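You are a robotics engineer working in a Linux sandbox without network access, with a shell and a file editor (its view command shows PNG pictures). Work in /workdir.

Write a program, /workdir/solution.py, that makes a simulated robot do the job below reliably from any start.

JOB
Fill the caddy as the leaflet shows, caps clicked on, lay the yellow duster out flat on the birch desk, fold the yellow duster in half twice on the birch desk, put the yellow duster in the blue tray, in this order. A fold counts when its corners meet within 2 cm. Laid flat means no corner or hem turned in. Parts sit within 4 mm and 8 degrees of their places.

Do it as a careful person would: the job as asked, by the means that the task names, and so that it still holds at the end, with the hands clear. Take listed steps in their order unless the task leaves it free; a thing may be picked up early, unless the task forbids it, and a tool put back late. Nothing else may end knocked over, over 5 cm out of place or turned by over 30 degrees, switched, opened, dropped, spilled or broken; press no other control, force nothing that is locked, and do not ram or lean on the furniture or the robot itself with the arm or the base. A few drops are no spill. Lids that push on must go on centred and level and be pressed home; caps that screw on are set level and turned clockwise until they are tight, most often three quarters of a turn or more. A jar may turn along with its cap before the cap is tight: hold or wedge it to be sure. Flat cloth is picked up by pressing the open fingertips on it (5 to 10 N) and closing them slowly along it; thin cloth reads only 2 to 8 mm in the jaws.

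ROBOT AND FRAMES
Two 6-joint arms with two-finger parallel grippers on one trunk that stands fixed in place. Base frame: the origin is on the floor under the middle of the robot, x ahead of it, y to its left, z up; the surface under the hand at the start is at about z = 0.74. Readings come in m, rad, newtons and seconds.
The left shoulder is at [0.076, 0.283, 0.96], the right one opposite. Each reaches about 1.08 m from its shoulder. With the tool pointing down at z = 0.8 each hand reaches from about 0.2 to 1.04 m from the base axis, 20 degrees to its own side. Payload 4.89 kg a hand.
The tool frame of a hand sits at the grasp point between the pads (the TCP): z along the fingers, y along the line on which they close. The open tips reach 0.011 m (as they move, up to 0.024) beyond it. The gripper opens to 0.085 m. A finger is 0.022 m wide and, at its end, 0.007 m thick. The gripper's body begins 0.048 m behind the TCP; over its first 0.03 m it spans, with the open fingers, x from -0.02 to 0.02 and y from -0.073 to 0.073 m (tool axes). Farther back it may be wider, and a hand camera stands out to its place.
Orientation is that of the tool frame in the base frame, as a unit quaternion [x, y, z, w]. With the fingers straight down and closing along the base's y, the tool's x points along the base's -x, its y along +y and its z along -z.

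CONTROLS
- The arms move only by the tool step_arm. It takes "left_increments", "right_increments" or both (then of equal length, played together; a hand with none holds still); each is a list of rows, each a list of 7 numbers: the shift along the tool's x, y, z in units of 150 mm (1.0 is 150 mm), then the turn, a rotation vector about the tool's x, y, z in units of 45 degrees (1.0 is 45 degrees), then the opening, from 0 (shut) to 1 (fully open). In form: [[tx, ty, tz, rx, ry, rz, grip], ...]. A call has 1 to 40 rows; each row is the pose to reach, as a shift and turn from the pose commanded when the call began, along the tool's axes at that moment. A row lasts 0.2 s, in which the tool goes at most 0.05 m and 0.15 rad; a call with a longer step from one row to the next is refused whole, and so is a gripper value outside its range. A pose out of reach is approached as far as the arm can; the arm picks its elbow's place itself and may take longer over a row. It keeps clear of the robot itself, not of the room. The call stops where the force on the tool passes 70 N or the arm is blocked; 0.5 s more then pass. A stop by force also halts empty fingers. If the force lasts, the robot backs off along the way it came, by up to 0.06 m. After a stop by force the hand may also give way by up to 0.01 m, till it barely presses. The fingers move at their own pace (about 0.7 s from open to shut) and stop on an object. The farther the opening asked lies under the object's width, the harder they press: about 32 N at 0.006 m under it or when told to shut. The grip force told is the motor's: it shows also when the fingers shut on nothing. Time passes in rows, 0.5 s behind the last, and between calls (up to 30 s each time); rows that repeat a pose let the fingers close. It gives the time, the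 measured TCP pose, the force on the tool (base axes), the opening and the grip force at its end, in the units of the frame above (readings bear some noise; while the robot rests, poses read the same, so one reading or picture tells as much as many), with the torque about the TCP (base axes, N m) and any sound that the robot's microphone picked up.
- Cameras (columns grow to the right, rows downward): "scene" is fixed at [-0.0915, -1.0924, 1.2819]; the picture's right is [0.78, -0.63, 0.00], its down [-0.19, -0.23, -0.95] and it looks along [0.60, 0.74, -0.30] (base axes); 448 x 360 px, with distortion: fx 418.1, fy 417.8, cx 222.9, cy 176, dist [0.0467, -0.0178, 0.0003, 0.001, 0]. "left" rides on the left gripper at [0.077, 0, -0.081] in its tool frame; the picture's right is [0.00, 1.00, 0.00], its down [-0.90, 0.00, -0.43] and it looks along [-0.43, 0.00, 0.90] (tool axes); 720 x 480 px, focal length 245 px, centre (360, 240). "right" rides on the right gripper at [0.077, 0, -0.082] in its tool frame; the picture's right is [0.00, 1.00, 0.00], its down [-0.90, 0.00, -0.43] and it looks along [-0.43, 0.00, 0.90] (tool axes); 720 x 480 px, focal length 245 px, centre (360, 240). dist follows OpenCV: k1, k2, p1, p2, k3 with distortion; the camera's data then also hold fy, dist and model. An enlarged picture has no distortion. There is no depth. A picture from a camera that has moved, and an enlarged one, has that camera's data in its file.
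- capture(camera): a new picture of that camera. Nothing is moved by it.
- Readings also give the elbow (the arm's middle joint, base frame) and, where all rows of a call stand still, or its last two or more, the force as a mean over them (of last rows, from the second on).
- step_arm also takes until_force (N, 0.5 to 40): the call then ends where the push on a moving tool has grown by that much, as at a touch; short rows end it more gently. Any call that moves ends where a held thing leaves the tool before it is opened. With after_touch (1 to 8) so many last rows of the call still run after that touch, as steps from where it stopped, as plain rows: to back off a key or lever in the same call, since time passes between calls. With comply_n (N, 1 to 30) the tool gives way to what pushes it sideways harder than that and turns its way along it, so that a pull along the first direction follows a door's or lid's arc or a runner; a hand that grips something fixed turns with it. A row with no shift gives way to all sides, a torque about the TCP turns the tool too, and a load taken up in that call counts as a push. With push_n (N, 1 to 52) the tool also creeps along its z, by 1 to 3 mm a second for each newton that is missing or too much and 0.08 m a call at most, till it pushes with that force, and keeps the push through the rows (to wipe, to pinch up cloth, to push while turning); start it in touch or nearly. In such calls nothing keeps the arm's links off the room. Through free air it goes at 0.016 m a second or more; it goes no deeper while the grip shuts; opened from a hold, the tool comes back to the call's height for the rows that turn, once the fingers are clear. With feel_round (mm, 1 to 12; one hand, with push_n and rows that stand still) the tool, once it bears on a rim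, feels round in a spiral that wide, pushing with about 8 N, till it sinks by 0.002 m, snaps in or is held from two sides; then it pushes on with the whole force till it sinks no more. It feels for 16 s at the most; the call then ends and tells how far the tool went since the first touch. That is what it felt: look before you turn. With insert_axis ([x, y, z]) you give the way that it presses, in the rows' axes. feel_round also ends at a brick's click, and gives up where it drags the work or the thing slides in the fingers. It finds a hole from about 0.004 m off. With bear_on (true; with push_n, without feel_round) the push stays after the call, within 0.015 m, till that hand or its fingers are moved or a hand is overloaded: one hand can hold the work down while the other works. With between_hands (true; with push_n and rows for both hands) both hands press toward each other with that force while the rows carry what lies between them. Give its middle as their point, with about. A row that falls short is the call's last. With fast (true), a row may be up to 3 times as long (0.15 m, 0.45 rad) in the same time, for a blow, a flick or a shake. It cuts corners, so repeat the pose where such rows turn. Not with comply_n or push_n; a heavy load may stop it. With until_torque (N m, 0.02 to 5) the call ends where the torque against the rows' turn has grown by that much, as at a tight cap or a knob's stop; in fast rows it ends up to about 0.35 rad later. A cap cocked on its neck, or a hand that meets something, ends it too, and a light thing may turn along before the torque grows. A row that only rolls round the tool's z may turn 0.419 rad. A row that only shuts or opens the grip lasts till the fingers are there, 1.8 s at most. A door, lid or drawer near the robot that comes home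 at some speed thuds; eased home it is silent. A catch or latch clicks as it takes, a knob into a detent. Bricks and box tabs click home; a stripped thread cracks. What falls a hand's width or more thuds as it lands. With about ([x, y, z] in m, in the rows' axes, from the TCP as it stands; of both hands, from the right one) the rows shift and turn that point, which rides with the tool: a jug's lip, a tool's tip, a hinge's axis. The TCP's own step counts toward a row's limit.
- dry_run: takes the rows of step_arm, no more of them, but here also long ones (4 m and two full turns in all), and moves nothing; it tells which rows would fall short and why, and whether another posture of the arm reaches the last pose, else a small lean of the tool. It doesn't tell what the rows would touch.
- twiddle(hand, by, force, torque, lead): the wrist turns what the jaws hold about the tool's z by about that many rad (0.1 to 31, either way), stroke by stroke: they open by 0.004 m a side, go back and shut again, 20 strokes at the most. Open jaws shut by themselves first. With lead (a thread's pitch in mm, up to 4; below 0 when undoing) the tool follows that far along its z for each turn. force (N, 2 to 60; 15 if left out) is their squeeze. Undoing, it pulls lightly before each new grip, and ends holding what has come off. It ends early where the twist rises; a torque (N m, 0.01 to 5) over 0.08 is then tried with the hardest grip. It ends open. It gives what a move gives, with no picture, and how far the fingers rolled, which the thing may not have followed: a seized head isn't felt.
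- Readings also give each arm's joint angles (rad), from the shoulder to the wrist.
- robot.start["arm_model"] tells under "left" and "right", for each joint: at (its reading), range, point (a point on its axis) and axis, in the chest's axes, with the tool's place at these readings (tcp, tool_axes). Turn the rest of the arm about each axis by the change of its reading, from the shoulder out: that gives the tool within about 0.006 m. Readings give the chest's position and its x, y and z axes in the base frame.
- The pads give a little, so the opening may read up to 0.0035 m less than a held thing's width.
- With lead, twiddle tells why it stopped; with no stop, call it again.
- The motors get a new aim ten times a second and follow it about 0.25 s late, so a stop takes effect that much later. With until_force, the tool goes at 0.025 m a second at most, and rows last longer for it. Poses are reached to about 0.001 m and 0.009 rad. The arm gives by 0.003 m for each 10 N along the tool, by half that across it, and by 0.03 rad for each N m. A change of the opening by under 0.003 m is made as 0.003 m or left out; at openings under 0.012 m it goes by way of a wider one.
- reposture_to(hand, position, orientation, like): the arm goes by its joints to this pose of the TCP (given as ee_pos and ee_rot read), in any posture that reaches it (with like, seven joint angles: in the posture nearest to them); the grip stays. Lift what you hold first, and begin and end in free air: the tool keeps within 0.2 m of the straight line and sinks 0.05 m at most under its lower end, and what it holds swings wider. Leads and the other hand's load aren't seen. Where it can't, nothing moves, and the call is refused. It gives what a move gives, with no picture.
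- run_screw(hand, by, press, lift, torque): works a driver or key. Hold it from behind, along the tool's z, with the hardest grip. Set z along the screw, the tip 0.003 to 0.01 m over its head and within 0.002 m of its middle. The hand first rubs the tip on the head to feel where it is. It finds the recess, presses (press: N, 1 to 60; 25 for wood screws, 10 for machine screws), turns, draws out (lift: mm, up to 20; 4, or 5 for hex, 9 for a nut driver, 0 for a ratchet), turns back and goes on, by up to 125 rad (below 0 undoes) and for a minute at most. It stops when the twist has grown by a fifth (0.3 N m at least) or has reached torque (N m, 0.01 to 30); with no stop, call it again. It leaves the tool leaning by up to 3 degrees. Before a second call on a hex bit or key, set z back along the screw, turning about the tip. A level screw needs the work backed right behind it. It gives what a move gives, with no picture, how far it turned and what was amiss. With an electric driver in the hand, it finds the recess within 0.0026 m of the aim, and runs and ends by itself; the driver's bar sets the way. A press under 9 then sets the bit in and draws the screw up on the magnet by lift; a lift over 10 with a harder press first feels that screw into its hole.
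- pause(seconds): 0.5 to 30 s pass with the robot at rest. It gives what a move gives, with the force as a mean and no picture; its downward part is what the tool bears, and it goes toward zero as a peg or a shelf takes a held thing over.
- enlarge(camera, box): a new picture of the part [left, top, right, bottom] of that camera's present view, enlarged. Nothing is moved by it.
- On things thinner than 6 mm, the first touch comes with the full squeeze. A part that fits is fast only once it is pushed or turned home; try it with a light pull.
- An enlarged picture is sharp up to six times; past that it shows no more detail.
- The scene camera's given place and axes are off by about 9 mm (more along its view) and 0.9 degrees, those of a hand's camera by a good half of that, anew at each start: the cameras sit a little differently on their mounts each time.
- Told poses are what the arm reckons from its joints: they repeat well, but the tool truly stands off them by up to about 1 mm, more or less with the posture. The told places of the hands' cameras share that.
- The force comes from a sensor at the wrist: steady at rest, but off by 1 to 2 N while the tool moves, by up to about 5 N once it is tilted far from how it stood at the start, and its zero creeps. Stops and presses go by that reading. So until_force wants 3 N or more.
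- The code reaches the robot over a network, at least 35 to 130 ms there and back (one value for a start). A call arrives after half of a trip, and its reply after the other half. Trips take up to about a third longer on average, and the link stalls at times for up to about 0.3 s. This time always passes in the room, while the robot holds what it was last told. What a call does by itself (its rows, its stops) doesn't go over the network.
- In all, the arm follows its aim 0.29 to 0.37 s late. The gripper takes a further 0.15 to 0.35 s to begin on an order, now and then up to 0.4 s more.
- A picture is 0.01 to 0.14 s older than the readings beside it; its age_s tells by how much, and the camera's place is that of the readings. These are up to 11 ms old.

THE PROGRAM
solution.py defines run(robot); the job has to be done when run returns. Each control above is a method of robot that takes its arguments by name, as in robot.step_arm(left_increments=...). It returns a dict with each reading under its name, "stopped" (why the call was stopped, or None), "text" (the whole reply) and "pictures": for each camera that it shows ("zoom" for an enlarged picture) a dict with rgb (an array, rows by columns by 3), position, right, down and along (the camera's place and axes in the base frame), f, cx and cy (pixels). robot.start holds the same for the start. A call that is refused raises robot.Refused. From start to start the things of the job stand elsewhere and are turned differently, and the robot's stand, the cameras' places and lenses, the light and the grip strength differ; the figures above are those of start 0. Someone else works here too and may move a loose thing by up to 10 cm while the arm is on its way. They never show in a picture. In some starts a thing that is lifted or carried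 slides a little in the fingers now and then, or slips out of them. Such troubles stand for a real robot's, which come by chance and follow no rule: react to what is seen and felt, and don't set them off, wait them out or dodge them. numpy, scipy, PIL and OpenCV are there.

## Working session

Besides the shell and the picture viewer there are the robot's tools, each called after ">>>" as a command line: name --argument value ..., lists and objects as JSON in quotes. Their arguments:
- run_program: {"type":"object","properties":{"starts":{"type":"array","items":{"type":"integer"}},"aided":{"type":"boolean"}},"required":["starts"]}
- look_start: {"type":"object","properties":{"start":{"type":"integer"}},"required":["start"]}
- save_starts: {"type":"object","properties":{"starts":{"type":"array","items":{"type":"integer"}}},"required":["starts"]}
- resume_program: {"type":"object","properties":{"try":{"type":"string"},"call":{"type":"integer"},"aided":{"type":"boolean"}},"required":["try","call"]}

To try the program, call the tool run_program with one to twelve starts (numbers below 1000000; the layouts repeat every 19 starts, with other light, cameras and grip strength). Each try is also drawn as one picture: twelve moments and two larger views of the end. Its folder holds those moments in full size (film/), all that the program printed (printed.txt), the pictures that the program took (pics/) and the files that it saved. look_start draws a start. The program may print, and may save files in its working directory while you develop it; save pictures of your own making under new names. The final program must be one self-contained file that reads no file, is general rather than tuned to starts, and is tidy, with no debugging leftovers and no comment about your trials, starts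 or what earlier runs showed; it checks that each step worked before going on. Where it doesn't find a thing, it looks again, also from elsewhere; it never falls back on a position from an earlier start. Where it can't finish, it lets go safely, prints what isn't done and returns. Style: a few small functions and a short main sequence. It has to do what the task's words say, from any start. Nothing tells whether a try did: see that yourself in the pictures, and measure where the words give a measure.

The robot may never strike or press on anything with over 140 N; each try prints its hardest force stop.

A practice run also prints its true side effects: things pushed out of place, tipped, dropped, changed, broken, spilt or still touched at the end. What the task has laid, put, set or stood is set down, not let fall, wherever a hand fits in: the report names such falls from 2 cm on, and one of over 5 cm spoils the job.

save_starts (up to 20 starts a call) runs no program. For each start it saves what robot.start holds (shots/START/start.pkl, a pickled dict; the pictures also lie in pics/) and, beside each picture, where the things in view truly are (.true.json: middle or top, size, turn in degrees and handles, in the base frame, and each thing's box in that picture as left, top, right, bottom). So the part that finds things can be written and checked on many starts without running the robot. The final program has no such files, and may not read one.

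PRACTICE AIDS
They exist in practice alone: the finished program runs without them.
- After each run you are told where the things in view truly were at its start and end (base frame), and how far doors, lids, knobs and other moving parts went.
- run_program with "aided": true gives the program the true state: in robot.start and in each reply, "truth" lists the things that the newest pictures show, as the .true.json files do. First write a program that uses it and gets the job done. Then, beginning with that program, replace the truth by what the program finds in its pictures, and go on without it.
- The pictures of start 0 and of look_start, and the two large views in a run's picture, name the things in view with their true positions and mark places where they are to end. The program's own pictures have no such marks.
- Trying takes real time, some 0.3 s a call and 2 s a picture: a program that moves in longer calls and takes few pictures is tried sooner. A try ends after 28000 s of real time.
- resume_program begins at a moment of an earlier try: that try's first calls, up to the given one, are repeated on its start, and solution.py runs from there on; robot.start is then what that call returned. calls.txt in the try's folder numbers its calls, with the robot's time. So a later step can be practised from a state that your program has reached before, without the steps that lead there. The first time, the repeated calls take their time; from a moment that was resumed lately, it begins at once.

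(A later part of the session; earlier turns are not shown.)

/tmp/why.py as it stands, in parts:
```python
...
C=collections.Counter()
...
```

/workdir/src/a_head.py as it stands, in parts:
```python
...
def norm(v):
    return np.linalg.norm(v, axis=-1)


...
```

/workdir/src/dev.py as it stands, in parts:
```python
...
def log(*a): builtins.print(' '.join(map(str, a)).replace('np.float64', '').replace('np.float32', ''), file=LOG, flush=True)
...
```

```bash
cd /workdir; sed -n 466,486p runs/044_start56/log.txt | cut -c1-260; echo ...; sed -n 612,634p runs/044_start56/log.txt | cut -c1-260; echo ... 67;  sed -n 510,532p runs/044_start67/log.txt | cut -c1-260; echo ... 24; awk '/^LOOK 24 /,/^LOOK 27 /' runs/044_start24/log.txt | cut -c1-240
```

```text
LOOK 26 call 296 t 628.4 (0.97, 0.765, [[0.382, -0.182, 0.729], [0.39, 0.168, 0.729], [0.721, 0.154, 0.765], [0.732, -0.182, 0.743]])
GAPS 0.35 0.35 [350, 333, 336, 350, 478, 489] 0.97 0.765 [[0.382, -0.182, 0.729], [0.39, 0.168, 0.729], [0.721, 0.154, 0.765], [0.732, -0.182, 0.743]]
sheet [0.3476, 0.3489, 0.3455, 0.35] [0.003, 0.005, 0.007, 0.01] 0.985 [[0.389, -0.18], [0.737, -0.181], [0.733, 0.168], [0.387, 0.17]]
EDGE [0.002, 0.004] -0.0 -0.003 -0.006
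LEAN left 0.75
LEAN right 0.95
  #297 t=632.2 re=1353 l n=11 aim=[0.382, 0.189, 0.811, -1.042, -0.127, 0.121, 0.07] d=[-0.6, -0.4, 0.7] F=[-2.6, 1.1, 1.6] op=0.0703 gf=0.0  
  #297 t=632.2 re=1353 r n=11 aim=[0.382, -0.2, 0.811, 1.042, -0.127, -0.121, 0.07] d=[0.4, 0.1, 0.2] F=[-0.4, 2.6, -2.2] op=0.0703 gf=0.1  
  #298 t=639.7 re=1365 l n=34 aim=[0.389, 0.129, 0.771, -1.042, -0.127, 0.121, 0.07] d=[-0.7, 0.0, -0.5] F=[-4.5, -0.1, -1.5] op=0.0703 gf=0.6  
  #298 t=639.7 re=1365 r n=34 aim=[0.389, -0.14, 0.771, 1.042, -0.127, -0.121, 0.07] d=[-0.2, 0.2, 0.8] F=[0.0, 2.6, -2.2] op=0.0703 gf=0.0  
STATE under [[380, -179, 17], [395, 168, 13], [721, 154, 25], [732, -182, 3]] 486 [(0.0703, 0.6), (0.0703, 0.0)]
  #300 t=642.5 re=1378 l n=10 aim=[0.386, 0.164, 0.751, -1.042, -0.127, 0.121, 0.0] d=[-0.6, -0.9, 1.0] F=[-6.5, -4.2, 4.8] op=0.002 gf=6.4  
  #300 t=642.5 re=1378 r n=10 aim=[0.386, -0.175, 0.751, 1.042, -0.127, -0.121, 0.0] d=[-0.4, 1.4, 3.1] F=[-1.6, 8.1, 9.4] op=0.002 gf=21.5  
STATE gripped [[373, -174, 15], [391, 177, 19], [716, 158, 25], [727, -179, 3]] 490 [(0.002, 6.4), (0.002, 21.5)]
  #302 t=643.6 re=1385 l n=22 aim=[0.714, 0.158, 0.801, -0.749, 0.045, 2.49, 0.0] d=[-326.3, 4.4, -42.0] F=[0.4, 0.4, 6.2] op=0.002 gf=6.2 ['stops so far: 1, the hardest at 70 N'] STOP stopped in row 3 (left hand): the force on the tool passed its limit a
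  #302 t=643.6 re=1385 r n=22 aim=[0.717, -0.174, 0.798, 0.948, 0.057, -2.49, 0.0] d=[-323.2, 0.6, -35.4] F=[-0.7, 2.7, -1.5] op=0.002 gf=21.3 ['stops so far: 1, the hardest at 70 N'] STOP stopped in row 3 (left hand): the force on the tool passed its limit a
STATE laid [[381, -173, 24], [393, 174, 24], [716, 158, 25], [727, -179, 3]] 486 [(0.002, 6.2), (0.002, 21.3)]
  #304 t=645.2 re=1391 l n=39 aim=[0.714, 0.189, 0.824, -0.749, 0.045, 2.49, 0.02] d=[-313.1, -31.6, -58.1] F=[-9.2, 3.4, 12.5] op=0.0199 gf=0.1 ['stops so far: 2, the hardest at 87 N'] STOP stopped in row 5 (left hand): the force on the tool passed its limit 
  #304 t=645.2 re=1391 r n=39 aim=[0.717, -0.21, 0.818, 0.948, 0.057, -2.49, 0.02] d=[-291.8, 35.3, -50.8] F=[-5.9, 0.6, 6.7] op=0.0193 gf=0.1 ['stops so far: 2, the hardest at 87 N'] STOP stopped in row 5 (left hand): the force on the tool passed its limit a
  #305 t=651.5 re=1408 l n=4 aim=[0.401, 0.158, 0.89, -1.016, -0.01, 0.459, 0.05] d=[-0.9, 0.6, -1.3] F=[-2.1, 0.7, 1.0] op=0.0504 gf=0.1 ['stops so far: 2, the hardest at 87 N'] 
  #305 t=651.5 re=1408 r n=4 aim=[0.425, -0.174, 0.89, 1.039, -0.107, -0.43, 0.05] d=[0.8, 0.9, -1.1] F=[0.0, 2.7, -2.3] op=0.0504 gf=0.0 ['stops so far: 2, the hardest at 87 N'] 
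...
  #359 t=751.9 re=1643 r n=7 aim=[0.5, -0.395, 1.0, 0.0, 0.0, 0.0, 0.05] d=[0.4, 0.1, 0.1] F=[-0.1, -0.2, -0.3] op=0.0504 gf=0.0 ['stops so far: 2, the hardest at 87 N'] 
lane [0.62, 0.005, 0.74] 0.245 0.402
LOOK 43 call 360 t 751.9 (0.5, 0.762, [[0.379, -0.094, 0.736], [0.727, -0.092, 0.762], [0.724, -0.09, 0.756], [0.379, -0.088, 0.733]])
GAPS 0.35 0.175 [348, 7, 345, 6, 345, 349] 0.5 0.762 [[0.379, -0.094, 0.736], [0.727, -0.092, 0.762], [0.724, -0.09, 0.756], [0.379, -0.088, 0.733]]
sheet [0.352, 0.1746, 0.3608, 0.1759] [0.001, 0.001, 0.004, 0.002] 1.02 [[0.382, -0.093], [0.734, -0.093], [0.739, 0.081], [0.378, 0.083]]
EDGE [-0.001, 0.004] 0.0 -0.003 -0.003
LEAN left 1.05
LEAN right 1.05
  #361 t=755.2 re=1647 l n=11 aim=[0.382, 0.113, 0.817, -1.042, -0.127, 0.121, 0.07] d=[1.3, 0.1, 0.2] F=[-2.3, 1.3, 1.7] op=0.07 gf=0.0 ['stops so far: 2, the hardest at 87 N'] 
  #361 t=755.2 re=1647 r n=11 aim=[0.382, -0.123, 0.817, 1.042, -0.127, -0.121, 0.07] d=[1.1, 0.5, -1.1] F=[-0.5, 2.4, -1.8] op=0.0703 gf=0.2 ['stops so far: 2, the hardest at 87 N'] 
  #362 t=763.0 re=1660 l n=36 aim=[0.389, 0.053, 0.777, -1.042, -0.127, 0.121, 0.07] d=[-0.1, -0.1, -0.5] F=[-5.4, 1.5, -0.4] op=0.0703 gf=0.8 ['stops so far: 2, the hardest at 87 N'] 
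  #362 t=763.0 re=1660 r n=36 aim=[0.389, -0.063, 0.777, 1.042, -0.127, -0.121, 0.07] d=[-0.0, -0.0, 0.1] F=[-0.4, 3.0, -2.3] op=0.0703 gf=0.0 ['stops so far: 2, the hardest at 87 N'] 
STATE under [[379, -91, 17], [727, -92, 22], [724, -90, 16], [379, -86, 13]] 348 [(0.0703, 0.8), (0.0703, 0.0)]
  #364 t=765.8 re=1675 l n=10 aim=[0.385, 0.078, 0.751, -1.042, -0.127, 0.121, 0.0] d=[0.0, -0.6, 1.2] F=[-4.2, -2.1, 7.6] op=0.0031 gf=5.7 ['stops so far: 2, the hardest at 87 N'] 
  #364 t=765.8 re=1675 r n=10 aim=[0.385, -0.088, 0.751, 1.042, -0.127, -0.121, 0.0] d=[-0.3, 0.8, 3.1] F=[-0.6, 7.3, 7.8] op=0.0028 gf=21.8 ['stops so far: 2, the hardest at 87 N'] 
STATE gripped [[379, -91, 17], [727, -92, 22], [724, -90, 16], [378, -86, 13]] 349 [(0.0031, 5.7), (0.0028, 21.8)]
  #366 t=767.1 re=1684 l n=22 aim=[0.72, 0.076, 0.796, -1.048, 0.063, 2.49, 0.0] d=[-331.3, -2.4, -34.9] F=[-1.8, 1.6, 2.8] op=0.0039 gf=0.1 ['stops so far: 3, the hardest at 87 N'] STOP stopped in row 4 (left hand): the force on the tool passed its limit a
  #366 t=767.1 re=1684 r n=22 aim=[0.712, -0.088, 0.795, 1.048, 0.063, -2.49, 0.0] d=[-308.7, -0.5, -21.2] F=[-1.1, 3.0, -1.0] op=0.0028 gf=22.3 ['stops so far: 3, the hardest at 87 N'] STOP stopped in row 4 (left hand): the force on the tool passed its limit 
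STATE laid [[397, -92, 38], [727, -92, 22], [723, -90, 16], [396, -87, 34]] 331 [(0.0039, 0.1), (0.0028, 22.3)]
  #368 t=775.6 re=1716 l n=39 aim=[0.721, 0.113, 0.815, -1.048, 0.063, 2.49, 0.02] d=[0.4, 0.3, -0.0] F=[-2.0, 0.6, 1.6] op=0.0196 gf=0.1 ['stops so far: 3, the hardest at 87 N'] 
  #368 t=775.6 re=1716 r n=39 aim=[0.712, -0.125, 0.814, 1.048, 0.063, -2.49, 0.02] d=[1.1, 0.6, 0.6] F=[-0.8, 3.3, -2.0] op=0.0196 gf=0.0 ['stops so far: 3, the hardest at 87 N'] 
  #369 t=777.5 re=1719 l n=3 aim=[0.721, 0.113, 0.89, -1.051, 0.064, 2.488, 0.05] d=[-0.2, 0.9, -0.3] F=[-2.4, 1.0, 1.3] op=0.0496 gf=0.2 ['stops so far: 3, the hardest at 87 N'] 
  #369 t=777.5 re=1719 r n=3 aim=[0.713, -0.125, 0.89, 1.046, 0.064, -2.488, 0.05] d=[0.1, 1.0, -1.0] F=[-0.4, 3.0, -2.7] op=0.0507 gf=0.1 ['stops so far: 3, the hardest at 87 N'] 
... 67
  #299 t=679.3 re=1693 r n=7 aim=[0.5, -0.42, 1.0, 0.0, 0.0, 0.0, 0.05] d=[0.5, 0.1, -0.3] F=[-0.2, 0.0, -0.2] op=0.05 gf=0.0  
lane [0.657, -0.02, 0.74] 0.23500000000000001 0.4515
LOOK 31 call 300 t 679.3 (0.5, 0.75, [[0.427, -0.116, 0.728], [0.779, -0.118, 0.743], [0.785, -0.116, 0.748], [0.431, -0.117, 0.738]])
GAPS 0.35 0.175 [352, 8, 354, 10, 358, 348] 0.5 0.75 [[0.427, -0.116, 0.728], [0.779, -0.118, 0.743], [0.785, -0.116, 0.748], [0.431, -0.117, 0.738]]
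sheet [0.3541, 0.1739, 0.3613, 0.1764] [0.001, 0.002, 0.004, 0.006] 1.021 [[0.435, -0.12], [0.789, -0.115], [0.784, 0.059], [0.423, 0.056]]
EDGE [0.004, -0.001] -0.002 0.01 0.01
LEAN left 1.05
LEAN right 1.05
  #301 t=682.5 re=1698 l n=11 aim=[0.431, 0.086, 0.817, -1.042, -0.127, 0.121, 0.07] d=[0.8, -0.2, -0.6] F=[-1.7, -0.4, 1.6] op=0.07 gf=0.0  
  #301 t=682.5 re=1698 r n=11 aim=[0.431, -0.149, 0.817, 1.042, -0.127, -0.121, 0.07] d=[-0.8, -0.0, -0.1] F=[4.3, -3.4, -2.1] op=0.07 gf=0.0  
  #302 t=690.4 re=1710 l n=36 aim=[0.438, 0.026, 0.777, -1.042, -0.127, 0.121, 0.07] d=[0.2, 0.1, -0.4] F=[-1.7, -0.4, 1.7] op=0.07 gf=0.0  
  #302 t=690.4 re=1710 r n=36 aim=[0.438, -0.089, 0.777, 1.042, -0.127, -0.121, 0.07] d=[-0.0, -0.8, 0.8] F=[4.1, -3.9, -2.9] op=0.07 gf=0.2  
STATE under [[425, -114, 13], [779, -118, 3], [785, -116, 8], [432, -115, 16]] 360 [(0.07, 0.0), (0.07, 0.2)]
  #304 t=693.3 re=1724 l n=10 aim=[0.435, 0.051, 0.751, -1.042, -0.127, 0.121, 0.0] d=[0.5, -1.0, 1.2] F=[-1.7, -2.0, 6.4] op=0.0036 gf=5.8  
  #304 t=693.3 re=1724 r n=10 aim=[0.435, -0.114, 0.751, 1.042, -0.127, -0.121, 0.0] d=[-0.2, 0.3, 3.4] F=[2.9, -0.3, 7.5] op=0.0028 gf=21.2  
STATE gripped [[424, -112, 13], [779, -118, 3], [785, -116, 8], [431, -115, 16]] 361 [(0.0036, 5.8), (0.0028, 21.2)]
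  #306 t=694.8 re=1734 l n=22 aim=[0.762, 0.053, 0.795, -1.048, 0.063, 2.49, 0.0] d=[-321.2, -6.5, -32.0] F=[-1.4, -1.0, 2.2] op=0.0028 gf=20.7 ['stops so far: 1, the hardest at 70 N'] STOP stopped in row 4 (left hand): the force on the tool passed its limit a
  #306 t=694.8 re=1734 r n=22 aim=[0.77, -0.11, 0.796, 1.048, 0.063, -2.49, 0.0] d=[-313.7, -4.2, -17.0] F=[3.9, -3.2, -2.3] op=0.0028 gf=20.9 ['stops so far: 1, the hardest at 70 N'] STOP stopped in row 4 (left hand): the force on the tool passed its limit a
STATE laid [[445, -111, 40], [779, -118, 3], [785, -116, 7], [453, -115, 41]] 342 [(0.0028, 20.7), (0.0028, 20.9)]
  #308 t=703.3 re=1759 l n=38 aim=[0.762, 0.091, 0.814, -1.048, 0.063, 2.49, 0.02] d=[-0.4, -0.4, -0.1] F=[-0.9, -0.9, 1.3] op=0.0196 gf=0.1 ['stops so far: 1, the hardest at 70 N'] 
  #308 t=703.3 re=1759 r n=38 aim=[0.771, -0.147, 0.815, 1.048, 0.063, -2.49, 0.02] d=[0.3, 0.2, -0.3] F=[3.4, -2.8, -1.4] op=0.0196 gf=0.1 ['stops so far: 1, the hardest at 70 N'] 
  #309 t=705.3 re=1761 l n=3 aim=[0.762, 0.091, 0.89, -1.047, 0.064, 2.489, 0.05] d=[0.0, 0.1, -0.7] F=[-0.4, -0.4, 1.1] op=0.0508 gf=0.1 ['stops so far: 1, the hardest at 70 N'] 
  #309 t=705.3 re=1761 r n=3 aim=[0.771, -0.147, 0.89, 1.045, 0.062, -2.489, 0.05] d=[0.4, 0.2, -0.6] F=[3.5, -3.3, -2.2] op=0.0496 gf=0.0 ['stops so far: 1, the hardest at 70 N'] 
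... 24
LOOK 24 call 277 t 606.2 (0.96, 0.749, [[0.731, -0.085, 0.747], [0.715, 0.263, 0.741], [0.392, 0.253, 0.713], [0.377, -0.091, 0.737]])
GAPS 0.35 0.35 [348, 324, 345, 354, 479, 489] 0.96 0.749 [[0.731, -0.085, 0.747], [0.715, 0.263, 0.741], [0.392, 0.253, 0.713], [0.377, -0.091, 0.737]]
sheet [0.3524, 0.3517, 0.3249, 0.353] [0.008, 0.003, 0.007, 0.003] 0.97 [[0.375, -0.096], [0.728, -0.09], [0.72, 0.261], [0.396, 0.257]]
EDGE [0.0, -0.0] 0.0 0.015 0.0
LEAN left 0.65
LEAN right 1.05
  #278 t=609.3 re=1233 l n=11 aim=[0.377, 0.276, 0.811, -1.042, -0.127, 0.121, 0.07] d=[0.5, 0.2, 0.2] F=[-2.1, -0.4, 0.3] op=0.0701 gf=0.0  
  #278 t=609.3 re=1233 r n=11 aim=[0.377, -0.115, 0.811, 1.042, -0.127, -0.121, 0.07] d=[-0.3, 0.2, 0.8] F=[1.7, 2.1, -0.4] op=0.0701 gf=0.1  
  #279 t=616.9 re=1246 l n=34 aim=[0.384, 0.216, 0.771, -1.042, -0.127, 0.121, 0.07] d=[0.5, 0.2, -0.0] F=[-2.2, -0.9, 0.2] op=0.0701 gf=0.1  
  #279 t=616.9 re=1246 r n=34 aim=[0.384, -0.055, 0.771, 1.042, -0.127, -0.121, 0.07] d=[-0.6, 0.1, 0.5] F=[1.3, 1.9, -0.8] op=0.0701 gf=0.1  
STATE under [[731, -85, 7], [715, 263, 1], [394, 250, -25], [380, -87, 15]] 485 [(0.0701, 0.1), (0.0701, 0.1)]
  #281 t=619.8 re=1264 l n=10 aim=[0.381, 0.251, 0.751, -1.042, -0.127, 0.121, 0.0] d=[0.1, 0.2, 0.1] F=[-1.9, -0.9, 0.5] op=0.0 gf=22.7  
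  #281 t=619.8 re=1264 r n=10 aim=[0.381, -0.09, 0.751, 1.042, -0.127, -0.121, 0.0] d=[-0.2, -0.0, 0.3] F=[0.5, 2.5, 0.3] op=0.0015 gf=28.4  
STATE gripped [[731, -85, 7], [715, 263, 1], [392, 254, -27], [380, -92, 12]] 488 [(0.0, 22.7), (0.0015, 28.4)]
  #283 t=622.5 re=1273 l n=6 aim=[0.369, 0.311, 0.751, -1.043, -0.129, 0.125, 0.05] d=[-0.3, 0.3, -0.2] F=[-2.0, -1.4, 0.6] op=0.0505 gf=0.1  
  #283 t=622.5 re=1273 r n=6 aim=[0.369, -0.15, 0.751, 1.042, -0.126, -0.118, 0.05] d=[-0.2, -0.0, 0.0] F=[1.4, 2.9, -0.7] op=0.0505 gf=0.0  
  #284 t=625.2 re=1276 l n=5 aim=[0.369, 0.311, 0.89, -1.043, -0.13, 0.127, 0.05] d=[-0.3, 0.1, 0.2] F=[-2.0, -1.1, 0.2] op=0.0505 gf=0.0  
  #284 t=625.2 re=1276 r n=5 aim=[0.369, -0.15, 0.89, 1.042, -0.127, -0.118, 0.05] d=[0.6, 0.4, 0.2] F=[2.0, 2.1, -0.9] op=0.0505 gf=0.1  
  #285 t=629.0 re=1280 l n=10 aim=[0.6, 0.09, 1.14, 0.0, 0.0, 0.0, 0.085] d=[-0.1, -0.2, -0.2] F=[-0.3, 0.6, -0.2] op=0.0853 gf=0.1  
  #285 t=629.0 re=1280 r n=10 aim=[0.5, -0.31, 1.0, 0.0, 0.0, 0.0, 0.05] d=[0.1, -0.0, -0.5] F=[-0.1, 0.3, 0.0] op=0.0505 gf=0.0  
lane [0.62, 0.09, 0.74] 0.225 0.3955
LOOK 27 call 286 t 629.0 (0.96, 0.749, [[0.731, -0.085, 0.747], [0.715, 0.263, 0.741], [0.392, 0.253, 0.713], [0.378, -0.092, 0.74]])
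```

```bash
cd /workdir; for s in 56 66 67 72 71 73; do echo == $s; grep -E "^(STATE (grip|laid)|GAPS|SHORTFALL|RUMPLED|INSIDE)" runs/044_start$s/log.txt | awk '!/^GAPS/ || $0!=p {print} {p=$0}' | cut -c1-175 | grep -v "GAPS 0.35 0.35"; done
```

```text
== 56
STATE gripped [[373, -174, 15], [391, 177, 19], [716, 158, 25], [727, -179, 3]] 490 [(0.002, 6.4), (0.002, 21.5)]
STATE laid [[381, -173, 24], [393, 174, 24], [716, 158, 25], [727, -179, 3]] 486 [(0.002, 6.2), (0.002, 21.3)]
GAPS 0.175 0.35 [349, 333, 337, 345, 472, 492] 0.98 0.765 [[0.382, -0.174, 0.725], [0.385, 0.175, 0.732], [0.716, 0.158, 0.765], [0.727, -0.179, 0.743]]
RUMPLED
STATE gripped [[376, -176, 15], [385, 175, 18], [721, 154, 25], [729, -182, 3]] 496 [(0.0031, 7.2), (0.002, 22.0)]
STATE laid [[724, -175, 65], [716, 160, 66], [720, 154, 25], [729, -182, 2]] 348 [(0.002, 5.2), (0.0017, 22.1)]
GAPS 0.175 0.35 [346, 10, 341, 6, 340, 347] 0.49 0.772 [[0.739, -0.183, 0.743], [0.725, 0.162, 0.772], [0.724, 0.157, 0.763], [0.733, -0.184, 0.741]]
GAPS 0.35 0.175 [347, 8, 344, 6, 343, 348] 0.51 0.763 [[0.444, -0.086, 0.743], [0.791, -0.076, 0.763], [0.787, -0.074, 0.756], [0.443, -0.08, 0.741]]
SHORTFALL 0.0
SHORTFALL 0.0
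GAPS 0.35 0.175 [347, 8, 344, 6, 343, 348] 0.51 0.763 [[0.444, -0.086, 0.743], [0.791, -0.076, 0.763], [0.787, -0.074, 0.756], [0.443, -0.08, 0.741]]
GAPS 0.35 0.175 [348, 7, 345, 6, 345, 349] 0.5 0.762 [[0.379, -0.094, 0.736], [0.727, -0.092, 0.762], [0.724, -0.09, 0.756], [0.379, -0.088, 0.733]]
STATE gripped [[379, -91, 17], [727, -92, 22], [724, -90, 16], [378, -86, 13]] 349 [(0.0031, 5.7), (0.0028, 21.8)]
STATE laid [[397, -92, 38], [727, -92, 22], [723, -90, 16], [396, -87, 34]] 331 [(0.0039, 0.1), (0.0028, 22.3)]
GAPS 0.175 0.175 [104, 7, 103, 21, 99, 108] 0.31 0.774 [[0.632, -0.079, 0.746], [0.734, -0.093, 0.762], [0.73, -0.091, 0.756], [0.633, -0.058, 0.744]]
RUMPLED
STATE gripped [[381, 164, 15], [734, 158, 1], [737, -188, 1], [388, -186, 19]] 501 [(0.0017, 21.5), (0.0025, 9.0)]
STATE laid [[715, 153, 65], [734, 158, 1], [738, -188, 1], [712, -190, 63]] 354 [(0.002, 21.7), (0.002, 8.2)]
GAPS 0.175 0.35 [10, 347, 25, 342, 347, 341] 0.5 0.764 [[0.744, 0.159, 0.741], [0.734, 0.159, 0.741], [0.738, -0.188, 0.741], [0.73, -0.182, 0.764]]
GAPS 0.35 0.175 [9, 349, 22, 343, 349, 343] 0.49 0.762 [[0.796, -0.077, 0.741], [0.796, -0.067, 0.741], [0.447, -0.083, 0.741], [0.453, -0.076, 0.762]]
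SHORTFALL 0.0
SHORTFALL 0.0
GAPS 0.35 0.175 [9, 349, 22, 343, 349, 343] 0.49 0.762 [[0.796, -0.077, 0.741], [0.796, -0.067, 0.741], [0.447, -0.083, 0.741], [0.453, -0.076, 0.762]]
GAPS 0.35 0.175 [9, 346, 25, 349, 346, 349] 0.49 0.755 [[0.732, -0.094, 0.741], [0.732, -0.084, 0.741], [0.386, -0.093, 0.729], [0.383, -0.087, 0.754]]
STATE gripped [[729, -94, 1], [729, -85, 1], [382, -90, 15], [382, -88, 15]] 347 [(0.0036, 21.8), (0.0028, 22.0)]
STATE laid [[729, -94, 1], [729, -85, 1], [719, -87, 60], [716, -87, 56]] 60 [(0.0028, 21.4), (0.0025, 22.1)]
GAPS 0.175 0.175 [9, 12, 10, 12, 13, 9] 0.26 0.764 [[0.729, -0.095, 0.741], [0.729, -0.085, 0.741], [0.736, -0.089, 0.751], [0.738, -0.086, 0.741]]
GAPS 0.175 0.175 [9, 12, 11, 12, 14, 8] 0.26 0.765 [[0.458, -0.073, 0.741], [0.467, -0.074, 0.741], [0.464, -0.08, 0.752], [0.467, -0.082, 0.741]]
SHORTFALL 0.003
GAPS 0.175 0.175 [9, 12, 11, 12, 14, 8] 0.26 0.765 [[0.458, -0.073, 0.741], [0.467, -0.074, 0.741], [0.464, -0.08, 0.752], [0.467, -0.082, 0.741]]
GAPS 0.175 0.175 [8, 14, 13, 10, 15, 6] 0.25 0.765 [[0.373, -0.085, 0.732], [0.381, -0.085, 0.734], [0.377, -0.091, 0.746], [0.382, -0.091, 0.733]]
STATE gripped [[372, -84, 14], [381, -81, 10], [379, -92, 21], [381, -95, 18]] 16 [(0.0851, 0.0), (0.0059, 16.5)]
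GAPS tray [6, 14, 14, 11, 15, 6] 0.26 0.759 [[0.733, -0.457, 0.746], [0.734, -0.451, 0.745], [0.735, -0.449, 0.759], [0.739, -0.447, 0.745]]
INSIDE 0.09361869188147906
== 66
STATE gripped [[382, -46, 14], [734, -42, 6], [729, 306, 1], [395, 306, 17]] 494 [(0.0015, 10.8), (0.0015, 23.6)]
STATE laid [[713, -40, 56], [734, -42, 6], [729, 306, 1], [701, 312, 56]] 359 [(0.0015, 11.5), (0.0015, 23.8)]
GAPS 0.175 0.35 [3, 350, 23, 351, 347, 354] 0.5 0.758 [[0.734, -0.04, 0.749], [0.735, -0.043, 0.748], [0.732, 0.307, 0.741], [0.713, 0.311, 0.754]]
GAPS 0.35 0.175 [3, 351, 22, 351, 348, 354] 0.51 0.757 [[0.447, 0.049, 0.749], [0.444, 0.048, 0.748], [0.795, 0.048, 0.741], [0.798, 0.065, 0.756]]
SHORTFALL 0.0
SHORTFALL 0.0115
GAPS 0.35 0.175 [3, 351, 22, 351, 348, 354] 0.51 0.757 [[0.447, 0.049, 0.749], [0.444, 0.048, 0.748], [0.795, 0.048, 0.741], [0.798, 0.065, 0.756]]
GAPS 0.35 0.175 [3, 353, 22, 353, 350, 356] 0.5 0.757 [[0.383, 0.036, 0.746], [0.38, 0.036, 0.744], [0.733, 0.037, 0.741], [0.736, 0.055, 0.754]]
STATE gripped [[384, 38, 16], [383, 38, 15], [733, 37, 1], [736, 55, 14]] 353 [(0.0027, 24.0), (0.0024, 24.1)]
STATE laid [[715, 40, 57], [719, 43, 60], [733, 37, 1], [736, 55, 14]] 61 [(0.0027, 23.4), (0.0024, 24.2)]
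GAPS 0.175 0.175 [4, 7, 16, 22, 7, 19] 0.26 0.762 [[0.729, 0.032, 0.741], [0.728, 0.035, 0.744], [0.734, 0.037, 0.741], [0.737, 0.052, 0.748]]
GAPS 0.175 0.175 [5, 7, 15, 22, 8, 18] 0.26 0.761 [[0.461, 0.051, 0.741], [0.465, 0.052, 0.744], [0.467, 0.045, 0.741], [0.481, 0.043, 0.748]]
SHORTFALL 0.0174
RUMPLED
STATE gripped [[382, -53, 18], [727, -44, 11], [726, 302, 1], [394, 301, 15]] 495 [(0.002, 10.1), (0.002, 24.2)]
STATE laid [[710, -50, 58], [727, -44, 11], [726, 302, 1], [701, 305, 53]] 357 [(0.002, 10.3), (0.002, 23.8)]
GAPS 0.175 0.35 [10, 347, 17, 344, 343, 348] 0.5 0.756 [[0.735, -0.041, 0.756], [0.728, -0.045, 0.75], [0.728, 0.302, 0.741], [0.718, 0.303, 0.755]]
GAPS 0.35 0.175 [8, 350, 16, 345, 346, 349] 0.5 0.757 [[0.452, 0.043, 0.755], [0.448, 0.048, 0.749], [0.798, 0.05, 0.741], [0.797, 0.059, 0.755]]
SHORTFALL 0.0
SHORTFALL 0.004
GAPS 0.35 0.175 [8, 350, 16, 345, 346, 349] 0.5 0.757 [[0.452, 0.043, 0.755], [0.448, 0.048, 0.749], [0.798, 0.05, 0.741], [0.797, 0.059, 0.755]]
GAPS 0.35 0.175 [6, 354, 17, 351, 352, 353] 0.5 0.756 [[0.381, 0.034, 0.748], [0.379, 0.039, 0.744], [0.733, 0.039, 0.741], [0.732, 0.049, 0.755]]
STATE gripped [[383, 35, 18], [381, 40, 14], [733, 39, 1], [732, 49, 15]] 352 [(0.0041, 6.0), (0.0041, 6.5)]
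STATE laid [[710, 37, 57], [714, 44, 58], [733, 39, 1], [732, 49, 15]] 61 [(0.0032, 3.2), (0.0032, 4.9)]
GAPS 0.175 0.175 [9, 9, 8, 10, 7, 5] 0.26 0.763 [[0.732, 0.034, 0.746], [0.73, 0.043, 0.749], [0.733, 0.039, 0.741], [0.735, 0.044, 0.747]]
GAPS 0.175 0.175 [9, 9, 8, 11, 7, 6] 0.26 0.761 [[0.462, 0.046, 0.746], [0.47, 0.049, 0.749], [0.467, 0.045, 0.741], [0.473, 0.044, 0.747]]
SHORTFALL 0.004
GAPS 0.175 0.175 [9, 9, 8, 11, 7, 6] 0.26 0.761 [[0.462, 0.046, 0.746], [0.47, 0.049, 0.749], [0.467, 0.045, 0.741], [0.473, 0.044, 0.747]]
GAPS 0.175 0.175 [8, 20, 18, 10, 19, 7] 0.25 0.761 [[0.372, 0.036, 0.737], [0.378, 0.04, 0.742], [0.387, 0.036, 0.724], [0.381, 0.033, 0.741]]
STATE gripped [[371, 37, 19], [376, 38, 20], [377, 39, 15], [381, 34, 18]] 10 [(0.0852, 0.1), (0.0056, 15.8)]
GAPS tray [7, 10, 7, 7, 5, 8] 0.26 0.766 [[0.536, -0.367, 0.75], [0.54, -0.361, 0.752], [0.538, -0.368, 0.745], [0.543, -0.369, 0.75]]
INSIDE 0.10346837378947721
== 67
STATE gripped [[780, -218, 2], [783, 134, 4], [435, 145, 18], [430, -207, 15]] 501 [(0.0028, 20.5), (0.002, 20.8)]
STATE laid [[787, -218, 2], [783, 134, 4], [753, 136, 64], [769, -213, 59]] 361 [(0.002, 21.4), (0.002, 20.7)]
GAPS 0.175 0.35 [353, 7, 352, 7, 359, 346] 0.5 0.751 [[0.787, -0.218, 0.742], [0.783, 0.135, 0.743], [0.781, 0.141, 0.747], [0.788, -0.211, 0.742]]
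GAPS 0.35 0.175 [354, 8, 353, 8, 361, 346] 0.51 0.751 [[0.473, -0.108, 0.741], [0.827, -0.107, 0.742], [0.834, -0.105, 0.746], [0.481, -0.109, 0.742]]
SHORTFALL 0.005
SHORTFALL 0.0
GAPS 0.35 0.175 [354, 8, 353, 8, 361, 346] 0.51 0.751 [[0.473, -0.108, 0.741], [0.827, -0.107, 0.742], [0.834, -0.105, 0.746], [0.481, -0.109, 0.742]]
GAPS 0.35 0.175 [352, 8, 354, 10, 358, 348] 0.5 0.75 [[0.427, -0.116, 0.728], [0.779, -0.118, 0.743], [0.785, -0.116, 0.748], [0.431, -0.117, 0.738]]
STATE gripped [[424, -112, 13], [779, -118, 3], [785, -116, 8], [431, -115, 16]] 361 [(0.0036, 5.8), (0.0028, 21.2)]
STATE laid [[445, -111, 40], [779, -118, 3], [785, -116, 7], [453, -115, 41]] 342 [(0.0028, 20.7), (0.0028, 20.9)]
GAPS 0.175 0.175 [232, 7, 232, 7, 238, 227] 0.35 0.781 [[0.548, -0.103, 0.754], [0.78, -0.117, 0.743], [0.786, -0.115, 0.747], [0.554, -0.099, 0.756]]
RUMPLED
STATE gripped [[770, -218, 4], [780, 132, 7], [427, 143, 16], [429, -211, 16]] 498 [(0.0032, 6.2), (0.0028, 6.4)]
STATE laid [[773, -219, 3], [779, 132, 7], [748, 135, 58], [757, -221, 58]] 359 [(0.0024, 4.2), (0.002, 4.9)]
GAPS 0.175 0.35 [351, 3, 351, 5, 354, 348] 0.5 0.753 [[0.776, -0.217, 0.744], [0.779, 0.134, 0.745], [0.779, 0.137, 0.747], [0.777, -0.214, 0.748]]
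GAPS 0.35 0.175 [351, 3, 351, 5, 354, 348] 0.5 0.754 [[0.48, -0.104, 0.745], [0.831, -0.107, 0.745], [0.834, -0.107, 0.747], [0.483, -0.105, 0.75]]
SHORTFALL 0.0
SHORTFALL 0.0
GAPS 0.35 0.175 [351, 3, 351, 5, 354, 348] 0.5 0.754 [[0.48, -0.104, 0.745], [0.831, -0.107, 0.745], [0.834, -0.107, 0.747], [0.483, -0.105, 0.75]]
GAPS 0.35 0.175 [356, 3, 355, 7, 358, 353] 0.5 0.751 [[0.426, -0.111, 0.738], [0.782, -0.117, 0.745], [0.784, -0.116, 0.747], [0.429, -0.112, 0.745]]
STATE gripped [[428, -111, 12], [782, -117, 5], [784, -116, 7], [431, -114, 15]] 356 [(0.0044, 6.6), (0.0028, 20.7)]
STATE laid [[776, -103, 60], [782, -117, 4], [785, -116, 6], [769, -109, 56]] 58 [(0.0028, 20.3), (0.0028, 20.3)]
GAPS 0.175 0.175 [6, 3, 3, 2, 4, 5] 0.25 0.762 [[0.785, -0.115, 0.747], [0.783, -0.117, 0.741], [0.785, -0.116, 0.743], [0.784, -0.117, 0.746]]
GAPS 0.175 0.175 [6, 3, 3, 3, 4, 5] 0.25 0.762 [[0.503, -0.106, 0.747], [0.5, -0.105, 0.741], [0.501, -0.107, 0.743], [0.5, -0.105, 0.746]]
SHORTFALL 0.0
GAPS 0.175 0.175 [6, 3, 3, 3, 4, 5] 0.25 0.762 [[0.503, -0.106, 0.747], [0.5, -0.105, 0.741], [0.501, -0.107, 0.743], [0.5, -0.105, 0.746]]
GAPS 0.175 0.175 [7, 2, 4, 2, 6, 5] 0.26 0.757 [[0.427, -0.115, 0.739], [0.427, -0.115, 0.732], [0.427, -0.117, 0.733], [0.425, -0.115, 0.737]]
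STATE gripped [[426, -116, 19], [427, -113, 14], [426, -116, 17], [424, -115, 18]] 6 [(0.0852, 0.1), (0.0052, 20.8)]
GAPS tray [9, 2, 6, 3, 8, 7] 0.26 0.764 [[0.712, -0.46, 0.753], [0.717, -0.464, 0.746], [0.718, -0.464, 0.748], [0.713, -0.463, 0.752]]
INSIDE 0.09724557195238423
== 72
STATE gripped [[728, -157, 7], [377, -160, 14], [380, 194, 16], [727, 185, 1]] 494 [(0.0025, 9.0), (0.0035, 7.5)]
STATE laid [[729, -158, 6], [713, -154, 57], [711, 188, 60], [727, 185, 1]] 351 [(0.002, 6.8), (0.0015, 38.9)]
GAPS 0.175 0.35 [2, 352, 6, 345, 351, 346] 0.51 0.753 [[0.73, -0.159, 0.748], [0.728, -0.16, 0.749], [0.73, 0.192, 0.741], [0.727, 0.186, 0.741]]
GAPS 0.35 0.175 [3, 351, 5, 346, 350, 347] 0.51 0.753 [[0.449, -0.064, 0.748], [0.448, -0.061, 0.748], [0.799, -0.06, 0.741], [0.795, -0.056, 0.741]]
SHORTFALL 0.005
SHORTFALL 0.0
GAPS 0.35 0.175 [3, 351, 5, 346, 350, 347] 0.51 0.753 [[0.449, -0.064, 0.748], [0.448, -0.061, 0.748], [0.799, -0.06, 0.741], [0.795, -0.056, 0.741]]
GAPS 0.35 0.175 [13, 353, 5, 340, 344, 349] 0.5 0.753 [[0.391, -0.069, 0.726], [0.382, -0.066, 0.735], [0.735, -0.072, 0.741], [0.731, -0.068, 0.741]]
STATE gripped [[392, -55, -8], [381, -67, 15], [732, -73, 1], [728, -68, 1]] 351 [(0.0032, 39.2), (0.0025, 36.5)]
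STATE laid [[702, -60, 47], [711, -66, 55], [730, -73, 1], [727, -69, 1]] 58 [(0.0025, 38.8), (0.0025, 36.1)]
GAPS 0.175 0.175 [16, 13, 6, 18, 19, 13] 0.26 0.76 [[0.72, -0.07, 0.758], [0.734, -0.065, 0.75], [0.73, -0.075, 0.742], [0.726, -0.07, 0.741]]
GAPS 0.175 0.175 [17, 13, 6, 18, 19, 11] 0.26 0.759 [[0.466, -0.053, 0.758], [0.471, -0.067, 0.749], [0.461, -0.062, 0.742], [0.467, -0.059, 0.741]]
SHORTFALL 0.0126
RUMPLED
STATE gripped [[732, -169, 4], [379, -162, 18], [385, 191, 15], [730, 181, 1]] 500 [(0.0025, 39.1), (0.002, 38.6)]
STATE laid [[735, -170, 4], [714, -168, 60], [706, 185, 59], [728, 181, 1]] 360 [(0.002, 39.3), (0.0015, 38.5)]
GAPS 0.175 0.35 [5, 352, 6, 351, 356, 347] 0.5 0.753 [[0.737, -0.169, 0.743], [0.734, -0.165, 0.744], [0.725, 0.187, 0.743], [0.729, 0.182, 0.741]]
GAPS 0.35 0.175 [4, 352, 7, 350, 355, 347] 0.51 0.753 [[0.441, -0.065, 0.744], [0.444, -0.062, 0.745], [0.796, -0.058, 0.741], [0.791, -0.063, 0.741]]
SHORTFALL 0.0
SHORTFALL 0.0
GAPS 0.35 0.175 [4, 352, 7, 350, 355, 347] 0.51 0.753 [[0.441, -0.065, 0.744], [0.444, -0.062, 0.745], [0.796, -0.058, 0.741], [0.791, -0.063, 0.741]]
GAPS 0.35 0.175 [7, 354, 6, 353, 357, 350] 0.5 0.752 [[0.378, -0.08, 0.735], [0.381, -0.078, 0.742], [0.735, -0.069, 0.741], [0.731, -0.074, 0.741]]
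GAPS 0.35 0.175 [9, 352, 5, 351, 355, 348] 0.5 0.752 [[0.376, -0.076, 0.728], [0.379, -0.073, 0.736], [0.731, -0.07, 0.741], [0.727, -0.074, 0.741]]
STATE gripped [[375, -73, 16], [379, -72, 17], [730, -70, 1], [727, -74, 1]] 355 [(0.0027, 39.0), (0.0027, 31.1)]
STATE laid [[723, -70, 61], [716, -73, 55], [731, -70, 1], [727, -74, 1]] 61 [(0.0025, 38.8), (0.0025, 30.1)]
GAPS 0.175 0.175 [2, 5, 5, 7, 6, 5] 0.26 0.761 [[0.732, -0.079, 0.744], [0.731, -0.078, 0.742], [0.732, -0.073, 0.741], [0.727, -0.075, 0.741]]
GAPS 0.175 0.175 [1, 6, 4, 5, 7, 4] 0.25 0.761 [[0.462, -0.062, 0.744], [0.463, -0.061, 0.743], [0.469, -0.063, 0.741], [0.466, -0.059, 0.741]]
SHORTFALL 0.0
GAPS 0.175 0.175 [1, 6, 4, 5, 7, 4] 0.25 0.761 [[0.462, -0.062, 0.744], [0.463, -0.061, 0.743], [0.469, -0.063, 0.741], [0.466, -0.059, 0.741]]
GAPS 0.175 0.175 [1, 5, 6, 5, 6, 4] 0.26 0.761 [[0.376, -0.075, 0.735], [0.377, -0.074, 0.734], [0.382, -0.076, 0.734], [0.379, -0.071, 0.732]]
STATE gripped [[373, -74, 21], [375, -73, 18], [380, -75, 18], [378, -69, 14]] 10 [(0.0853, 0.0), (0.0053, 26.9)]
GAPS tray [1, 6, 7, 6, 7, 5] 0.26 0.764 [[0.48, -0.427, 0.751], [0.48, -0.428, 0.75], [0.484, -0.431, 0.746], [0.478, -0.427, 0.745]]
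INSIDE 0.09357978949955699
== 71
STATE gripped [[734, -99, 1], [382, -98, 13], [384, 255, 17], [730, 239, 1]] 498 [(0.0032, 15.6), (0.0016, 36.3)]
STATE laid [[737, -98, 1], [712, -100, 58], [711, 250, 58], [730, 239, 1]] 354 [(0.002, 12.0), (0.0016, 36.4)]
GAPS 0.175 0.35 [7, 353, 14, 337, 349, 340] 0.51 0.754 [[0.737, -0.098, 0.741], [0.731, -0.102, 0.741], [0.733, 0.251, 0.749], [0.731, 0.239, 0.741]]
GAPS 0.35 0.175 [8, 353, 14, 339, 349, 343] 0.5 0.754 [[0.45, -0.008, 0.741], [0.446, -0.001, 0.741], [0.799, -0.001, 0.75], [0.789, 0.004, 0.741]]
SHORTFALL 0.0015
SHORTFALL 0.0
GAPS 0.35 0.175 [8, 353, 14, 339, 349, 343] 0.5 0.754 [[0.45, -0.008, 0.741], [0.446, -0.001, 0.741], [0.799, -0.001, 0.75], [0.789, 0.004, 0.741]]
GAPS 0.35 0.175 [12, 352, 10, 335, 342, 345] 0.49 0.752 [[0.392, -0.016, 0.727], [0.382, -0.01, 0.732], [0.734, -0.013, 0.749], [0.727, -0.011, 0.741]]
STATE gripped [[386, -14, 16], [379, -7, 14], [733, -14, 9], [726, -11, 1]] 354 [(0.0088, 36.7), (0.0032, 11.2)]
STATE laid [[711, -15, 59], [714, -9, 57], [733, -13, 9], [726, -11, 1]] 60 [(0.0029, 16.1), (0.0032, 10.3)]
GAPS 0.175 0.175 [8, 4, 7, 11, 11, 10] 0.26 0.762 [[0.727, -0.021, 0.75], [0.733, -0.015, 0.75], [0.734, -0.013, 0.746], [0.728, -0.014, 0.741]]
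GAPS 0.175 0.175 [9, 5, 6, 11, 11, 9] 0.26 0.761 [[0.463, -0.001, 0.749], [0.47, -0.007, 0.75], [0.471, -0.008, 0.745], [0.471, -0.003, 0.741]]
SHORTFALL 0.0035
GAPS 0.175 0.175 [9, 5, 6, 11, 11, 9] 0.26 0.761 [[0.463, -0.001, 0.749], [0.47, -0.007, 0.75], [0.471, -0.008, 0.745], [0.471, -0.003, 0.741]]
GAPS 0.175 0.175 [8, 6, 12, 16, 11, 17] 0.25 0.761 [[0.372, -0.008, 0.736], [0.377, -0.014, 0.739], [0.38, -0.015, 0.733], [0.386, -0.006, 0.727]]
STATE gripped [[371, -8, 20], [377, -14, 21], [378, -14, 19], [391, 3, 8]] 26 [(0.0852, 0.1), (0.0052, 29.7)]
GAPS tray [11, 5, 16, 18, 12, 19] 0.26 0.764 [[0.715, -0.355, 0.761], [0.723, -0.347, 0.762], [0.724, -0.348, 0.757], [0.713, -0.346, 0.745]]
INSIDE 0.09768840876469105
== 73
STATE gripped [[433, -192, 16], [432, 159, 15], [782, 162, 3], [780, -191, 1]] 497 [(0.0022, 23.7), (0.0022, 23.8)]
STATE laid [[760, -192, 62], [764, 162, 58], [784, 161, 3], [780, -191, 1]] 359 [(0.0022, 23.6), (0.0022, 23.7)]
GAPS 0.175 0.35 [350, 8, 354, 4, 358, 346] 0.51 0.749 [[0.779, -0.197, 0.742], [0.786, 0.153, 0.746], [0.784, 0.161, 0.743], [0.781, -0.193, 0.742]]
GAPS 0.35 0.175 [352, 8, 354, 5, 359, 347] 0.51 0.75 [[0.48, -0.097, 0.743], [0.832, -0.09, 0.746], [0.839, -0.087, 0.743], [0.485, -0.099, 0.743]]
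SHORTFALL 0.0
SHORTFALL 0.0025
GAPS 0.35 0.175 [352, 8, 354, 5, 359, 347] 0.51 0.75 [[0.48, -0.097, 0.743], [0.832, -0.09, 0.746], [0.839, -0.087, 0.743], [0.485, -0.099, 0.743]]
GAPS 0.35 0.175 [352, 9, 356, 4, 360, 348] 0.51 0.749 [[0.426, -0.098, 0.734], [0.778, -0.102, 0.746], [0.786, -0.099, 0.743], [0.43, -0.1, 0.735]]
STATE gripped [[425, -96, 17], [778, -102, 6], [786, -99, 3], [430, -97, 16]] 361 [(0.0029, 17.1), (0.0029, 23.8)]
STATE laid [[767, -100, 60], [779, -101, 6], [786, -99, 3], [766, -100, 61]] 61 [(0.0029, 16.6), (0.0029, 23.3)]
GAPS 0.175 0.175 [11, 7, 18, 6, 14, 12] 0.27 0.764 [[0.782, -0.113, 0.743], [0.779, -0.102, 0.743], [0.786, -0.099, 0.744], [0.776, -0.114, 0.745]]
GAPS 0.175 0.175 [11, 8, 19, 7, 15, 12] 0.26 0.764 [[0.496, -0.092, 0.743], [0.507, -0.089, 0.743], [0.511, -0.096, 0.743], [0.495, -0.085, 0.744]]
SHORTFALL 0.0055
GAPS 0.175 0.175 [11, 8, 19, 7, 15, 12] 0.26 0.764 [[0.496, -0.092, 0.743], [0.507, -0.089, 0.743], [0.511, -0.096, 0.743], [0.495, -0.085, 0.744]]
GAPS 0.175 0.175 [11, 9, 20, 8, 15, 12] 0.26 0.759 [[0.42, -0.097, 0.731], [0.43, -0.093, 0.736], [0.435, -0.1, 0.733], [0.418, -0.089, 0.734]]
STATE gripped [[417, -95, 20], [429, -92, 16], [433, -97, 18], [416, -89, 18]] 19 [(0.0853, 0.0), (0.005, 23.4)]
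GAPS tray [10, 8, 20, 8, 14, 13] 0.26 0.763 [[0.801, -0.487, 0.749], [0.801, -0.477, 0.747], [0.809, -0.475, 0.748], [0.793, -0.487, 0.75]]
INSIDE 0.09861925617675027
```

```bash
cd /workdir; python3 - <<'EOF'
import glob,re,numpy as np
rows=[]
for f in sorted(glob.glob('runs/04[234]_start*/log.txt')):
    L=[l for l in open(f) if l.startswith(('GAPS','sheet','SHORTFALL'))]
    seen=set(); k=0
    for i,l in enumerate(L):
        if l.startswith('GAPS 0.175 0.175') and i>=2 and L[i-2].startswith('GAPS 0.175 0.175') and (i<4 or not any(x.startswith('GAPS 0.175 0.175') for x in L[i-4:i-2])):
            g=eval(re.search(r'\[[^\]]*\]',l).group()); C=np.array(eval(l[l.index('[['):]))
            planar=np.linalg.norm(C[:,None,:2]-C[:,:2],axis=-1).max()*1e3
            s=L[i+1]; a=re.findall(r'\[[^\[\]]*\]',s); sides=np.array(eval(a[0]))*1e3; miss=np.array(eval(a[1]))*1e3
            sf=L[i+2].split()[1] if i+2<len(L) and L[i+2].startswith('SHORT') else '-'
            tray=next((x for x in L[i:] if x.startswith('GAPS tray')),'')
            print(f[5:16],'max',max(g),'planar',round(planar),'sides',sides.round().astype(int),'miss',miss.round().astype(int),'area',s.split(']')[2].split()[0],'sf',sf,'tray',tray and max(eval(re.search(r'\[[^\]]*\]',tray).group())))
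EOF
```

```text
042_start38 max 9 planar 9 sides [177 175 179 178] miss [1 1 3 1] area 1.028 sf - tray 10
042_start39 max 8 planar 7 sides [177 176 181 178] miss [2 2 2 2] area 1.038 sf - tray 14
042_start40 max 8 planar 7 sides [175 176 180 177] miss [3 1 3 2] area 1.023 sf - tray 13
042_start41 max 9 planar 8 sides [177 178 181 178] miss [1 1 2 2] area 1.041 sf - tray 7
042_start42 max 14 planar 8 sides [176 175 182 176] miss [2 1 3 2] area 1.029 sf - tray 15
042_start43 max 13 planar 13 sides [180 175 180 179] miss [4 2 3 2] area 1.04 sf - tray 14
042_start45 max 17 planar 17 sides [185 176 180 180] miss [6 2 3 3] area 1.057 sf - tray 18
042_start48 max 24 planar 22 sides [175 177 180 178] miss [2 1 3 3] area 1.027 sf - tray 27
043_start44 max 9 planar 7 sides [184 176 179 181] miss [6 2 3 4] area 1.055 sf 0.0071 tray 10
043_start44 max 8 planar 9 sides [178 177 179 181] miss [4 3 3 4] area 1.039 sf - tray 10
043_start47 max 18 planar 15 sides [177 175 179 180] miss [3 1 2 2] area 1.031 sf 0.0068 tray 22
043_start47 max 24 planar 16 sides [173 175 180 179] miss [5 1 2 4] area 1.022 sf - tray 22
043_start48 max 10 planar 7 sides [177 177 181 175] miss [2 0 3 3] area 1.026 sf 0.0 tray 15
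043_start48 max 18 planar 11 sides [175 177 186 175] miss [2 2 3 4] area 1.034 sf - tray 15
043_start53 max 16 planar 8 sides [179 176 182 179] miss [2 0 3 3] area 1.044 sf 0.0116 tray 16
043_start53 max 19 planar 8 sides [176 177 179 179] miss [2 2 2 4] area 1.031 sf - tray 16
043_start54 max 13 planar 13 sides [182 181 178 179] miss [ 1 12  2  3] area 1.054 sf 0.0051 tray 12
043_start54 max 13 planar 13 sides [181 181 178 178] miss [ 2 15  2  4] area 1.047 sf - tray 12
043_start55 max 13 planar 7 sides [178 179 178 175] miss [0 1 3 2] area 1.031 sf 0.0054 tray 10
043_start55 max 14 planar 9 sides [176 180 181 175] miss [0 3 3 4] area 1.034 sf - tray 10
044_start56 max 14 planar 13 sides [181 182 180 178] miss [3 1 3 5] area 1.055 sf 0.003 tray 15
044_start56 max 15 planar 11 sides [173 182 179 177] miss [1 2 3 3] area 1.035 sf - tray 15
044_start57 max 10 planar 9 sides [181 176 176 177] miss [2 3 1 0] area 1.029 sf 0.0095 tray 12
044_start57 max 10 planar 10 sides [175 176 180 176] miss [4 3 1 0] area 1.018 sf - tray 12
044_start64 max 8 planar 9 sides [177 178 178 176] miss [1 2 3 2] area 1.029 sf 0.004 tray 10
044_start64 max 8 planar 9 sides [173 178 182 175] miss [4 2 3 2] area 1.024 sf - tray 10
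044_start65 max 9 planar 9 sides [175 176 181 177] miss [2 1 3 1] area 1.027 sf 0.0 tray 12
044_start65 max 16 planar 8 sides [172 176 178 176] miss [2 1 2 3] area 1.01 sf - tray 12
044_start66 max 22 planar 22 sides [178 178 179 177] miss [6 4 3 2] area 1.035 sf 0.0174 tray 10
044_start66 max 11 planar 11 sides [176 179 178 176] miss [1 3 3 1] area 1.03 sf 0.004 tray 10
044_start66 max 20 planar 15 sides [178 180 177 176] miss [2 6 3 3] area 1.032 sf - tray 10
044_start67 max 6 planar 3 sides [177 177 180 175] miss [3 1 3 3] area 1.028 sf 0.0 tray 9
044_start67 max 7 planar 3 sides [177 177 184 176] miss [3 3 2 4] area 1.04 sf - tray 9
044_start68 max 18 planar 8 sides [178 177 179 177] miss [1 1 2 2] area 1.035 sf 0.0005 tray 15
044_start68 max 16 planar 10 sides [175 177 179 177] miss [0 1 3 4] area 1.027 sf - tray 15
044_start71 max 11 planar 11 sides [181 181 177 178] miss [5 3 4 2] area 1.046 sf 0.0035 tray 19
044_start71 max 17 planar 14 sides [177 181 178 175] miss [2 6 3 4] area 1.031 sf - tray 19
044_start72 max 19 planar 15 sides [180 173 180 182] miss [5 2 3 1] area 1.046 sf 0.0126 tray 7
044_start72 max 7 planar 7 sides [179 178 180 178] miss [3 3 3 2] area 1.045 sf 0.0 tray 7
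044_start72 max 6 planar 6 sides [177 179 183 178] miss [3 5 2 4] area 1.046 sf - tray 7
044_start73 max 19 planar 19 sides [192 179 179 175] miss [ 4 12  2  2] area 1.067 sf 0.0055 tray 20
044_start73 max 20 planar 20 sides [187 180 182 175] miss [ 7 13  2  4] area 1.061 sf - tray 20
```

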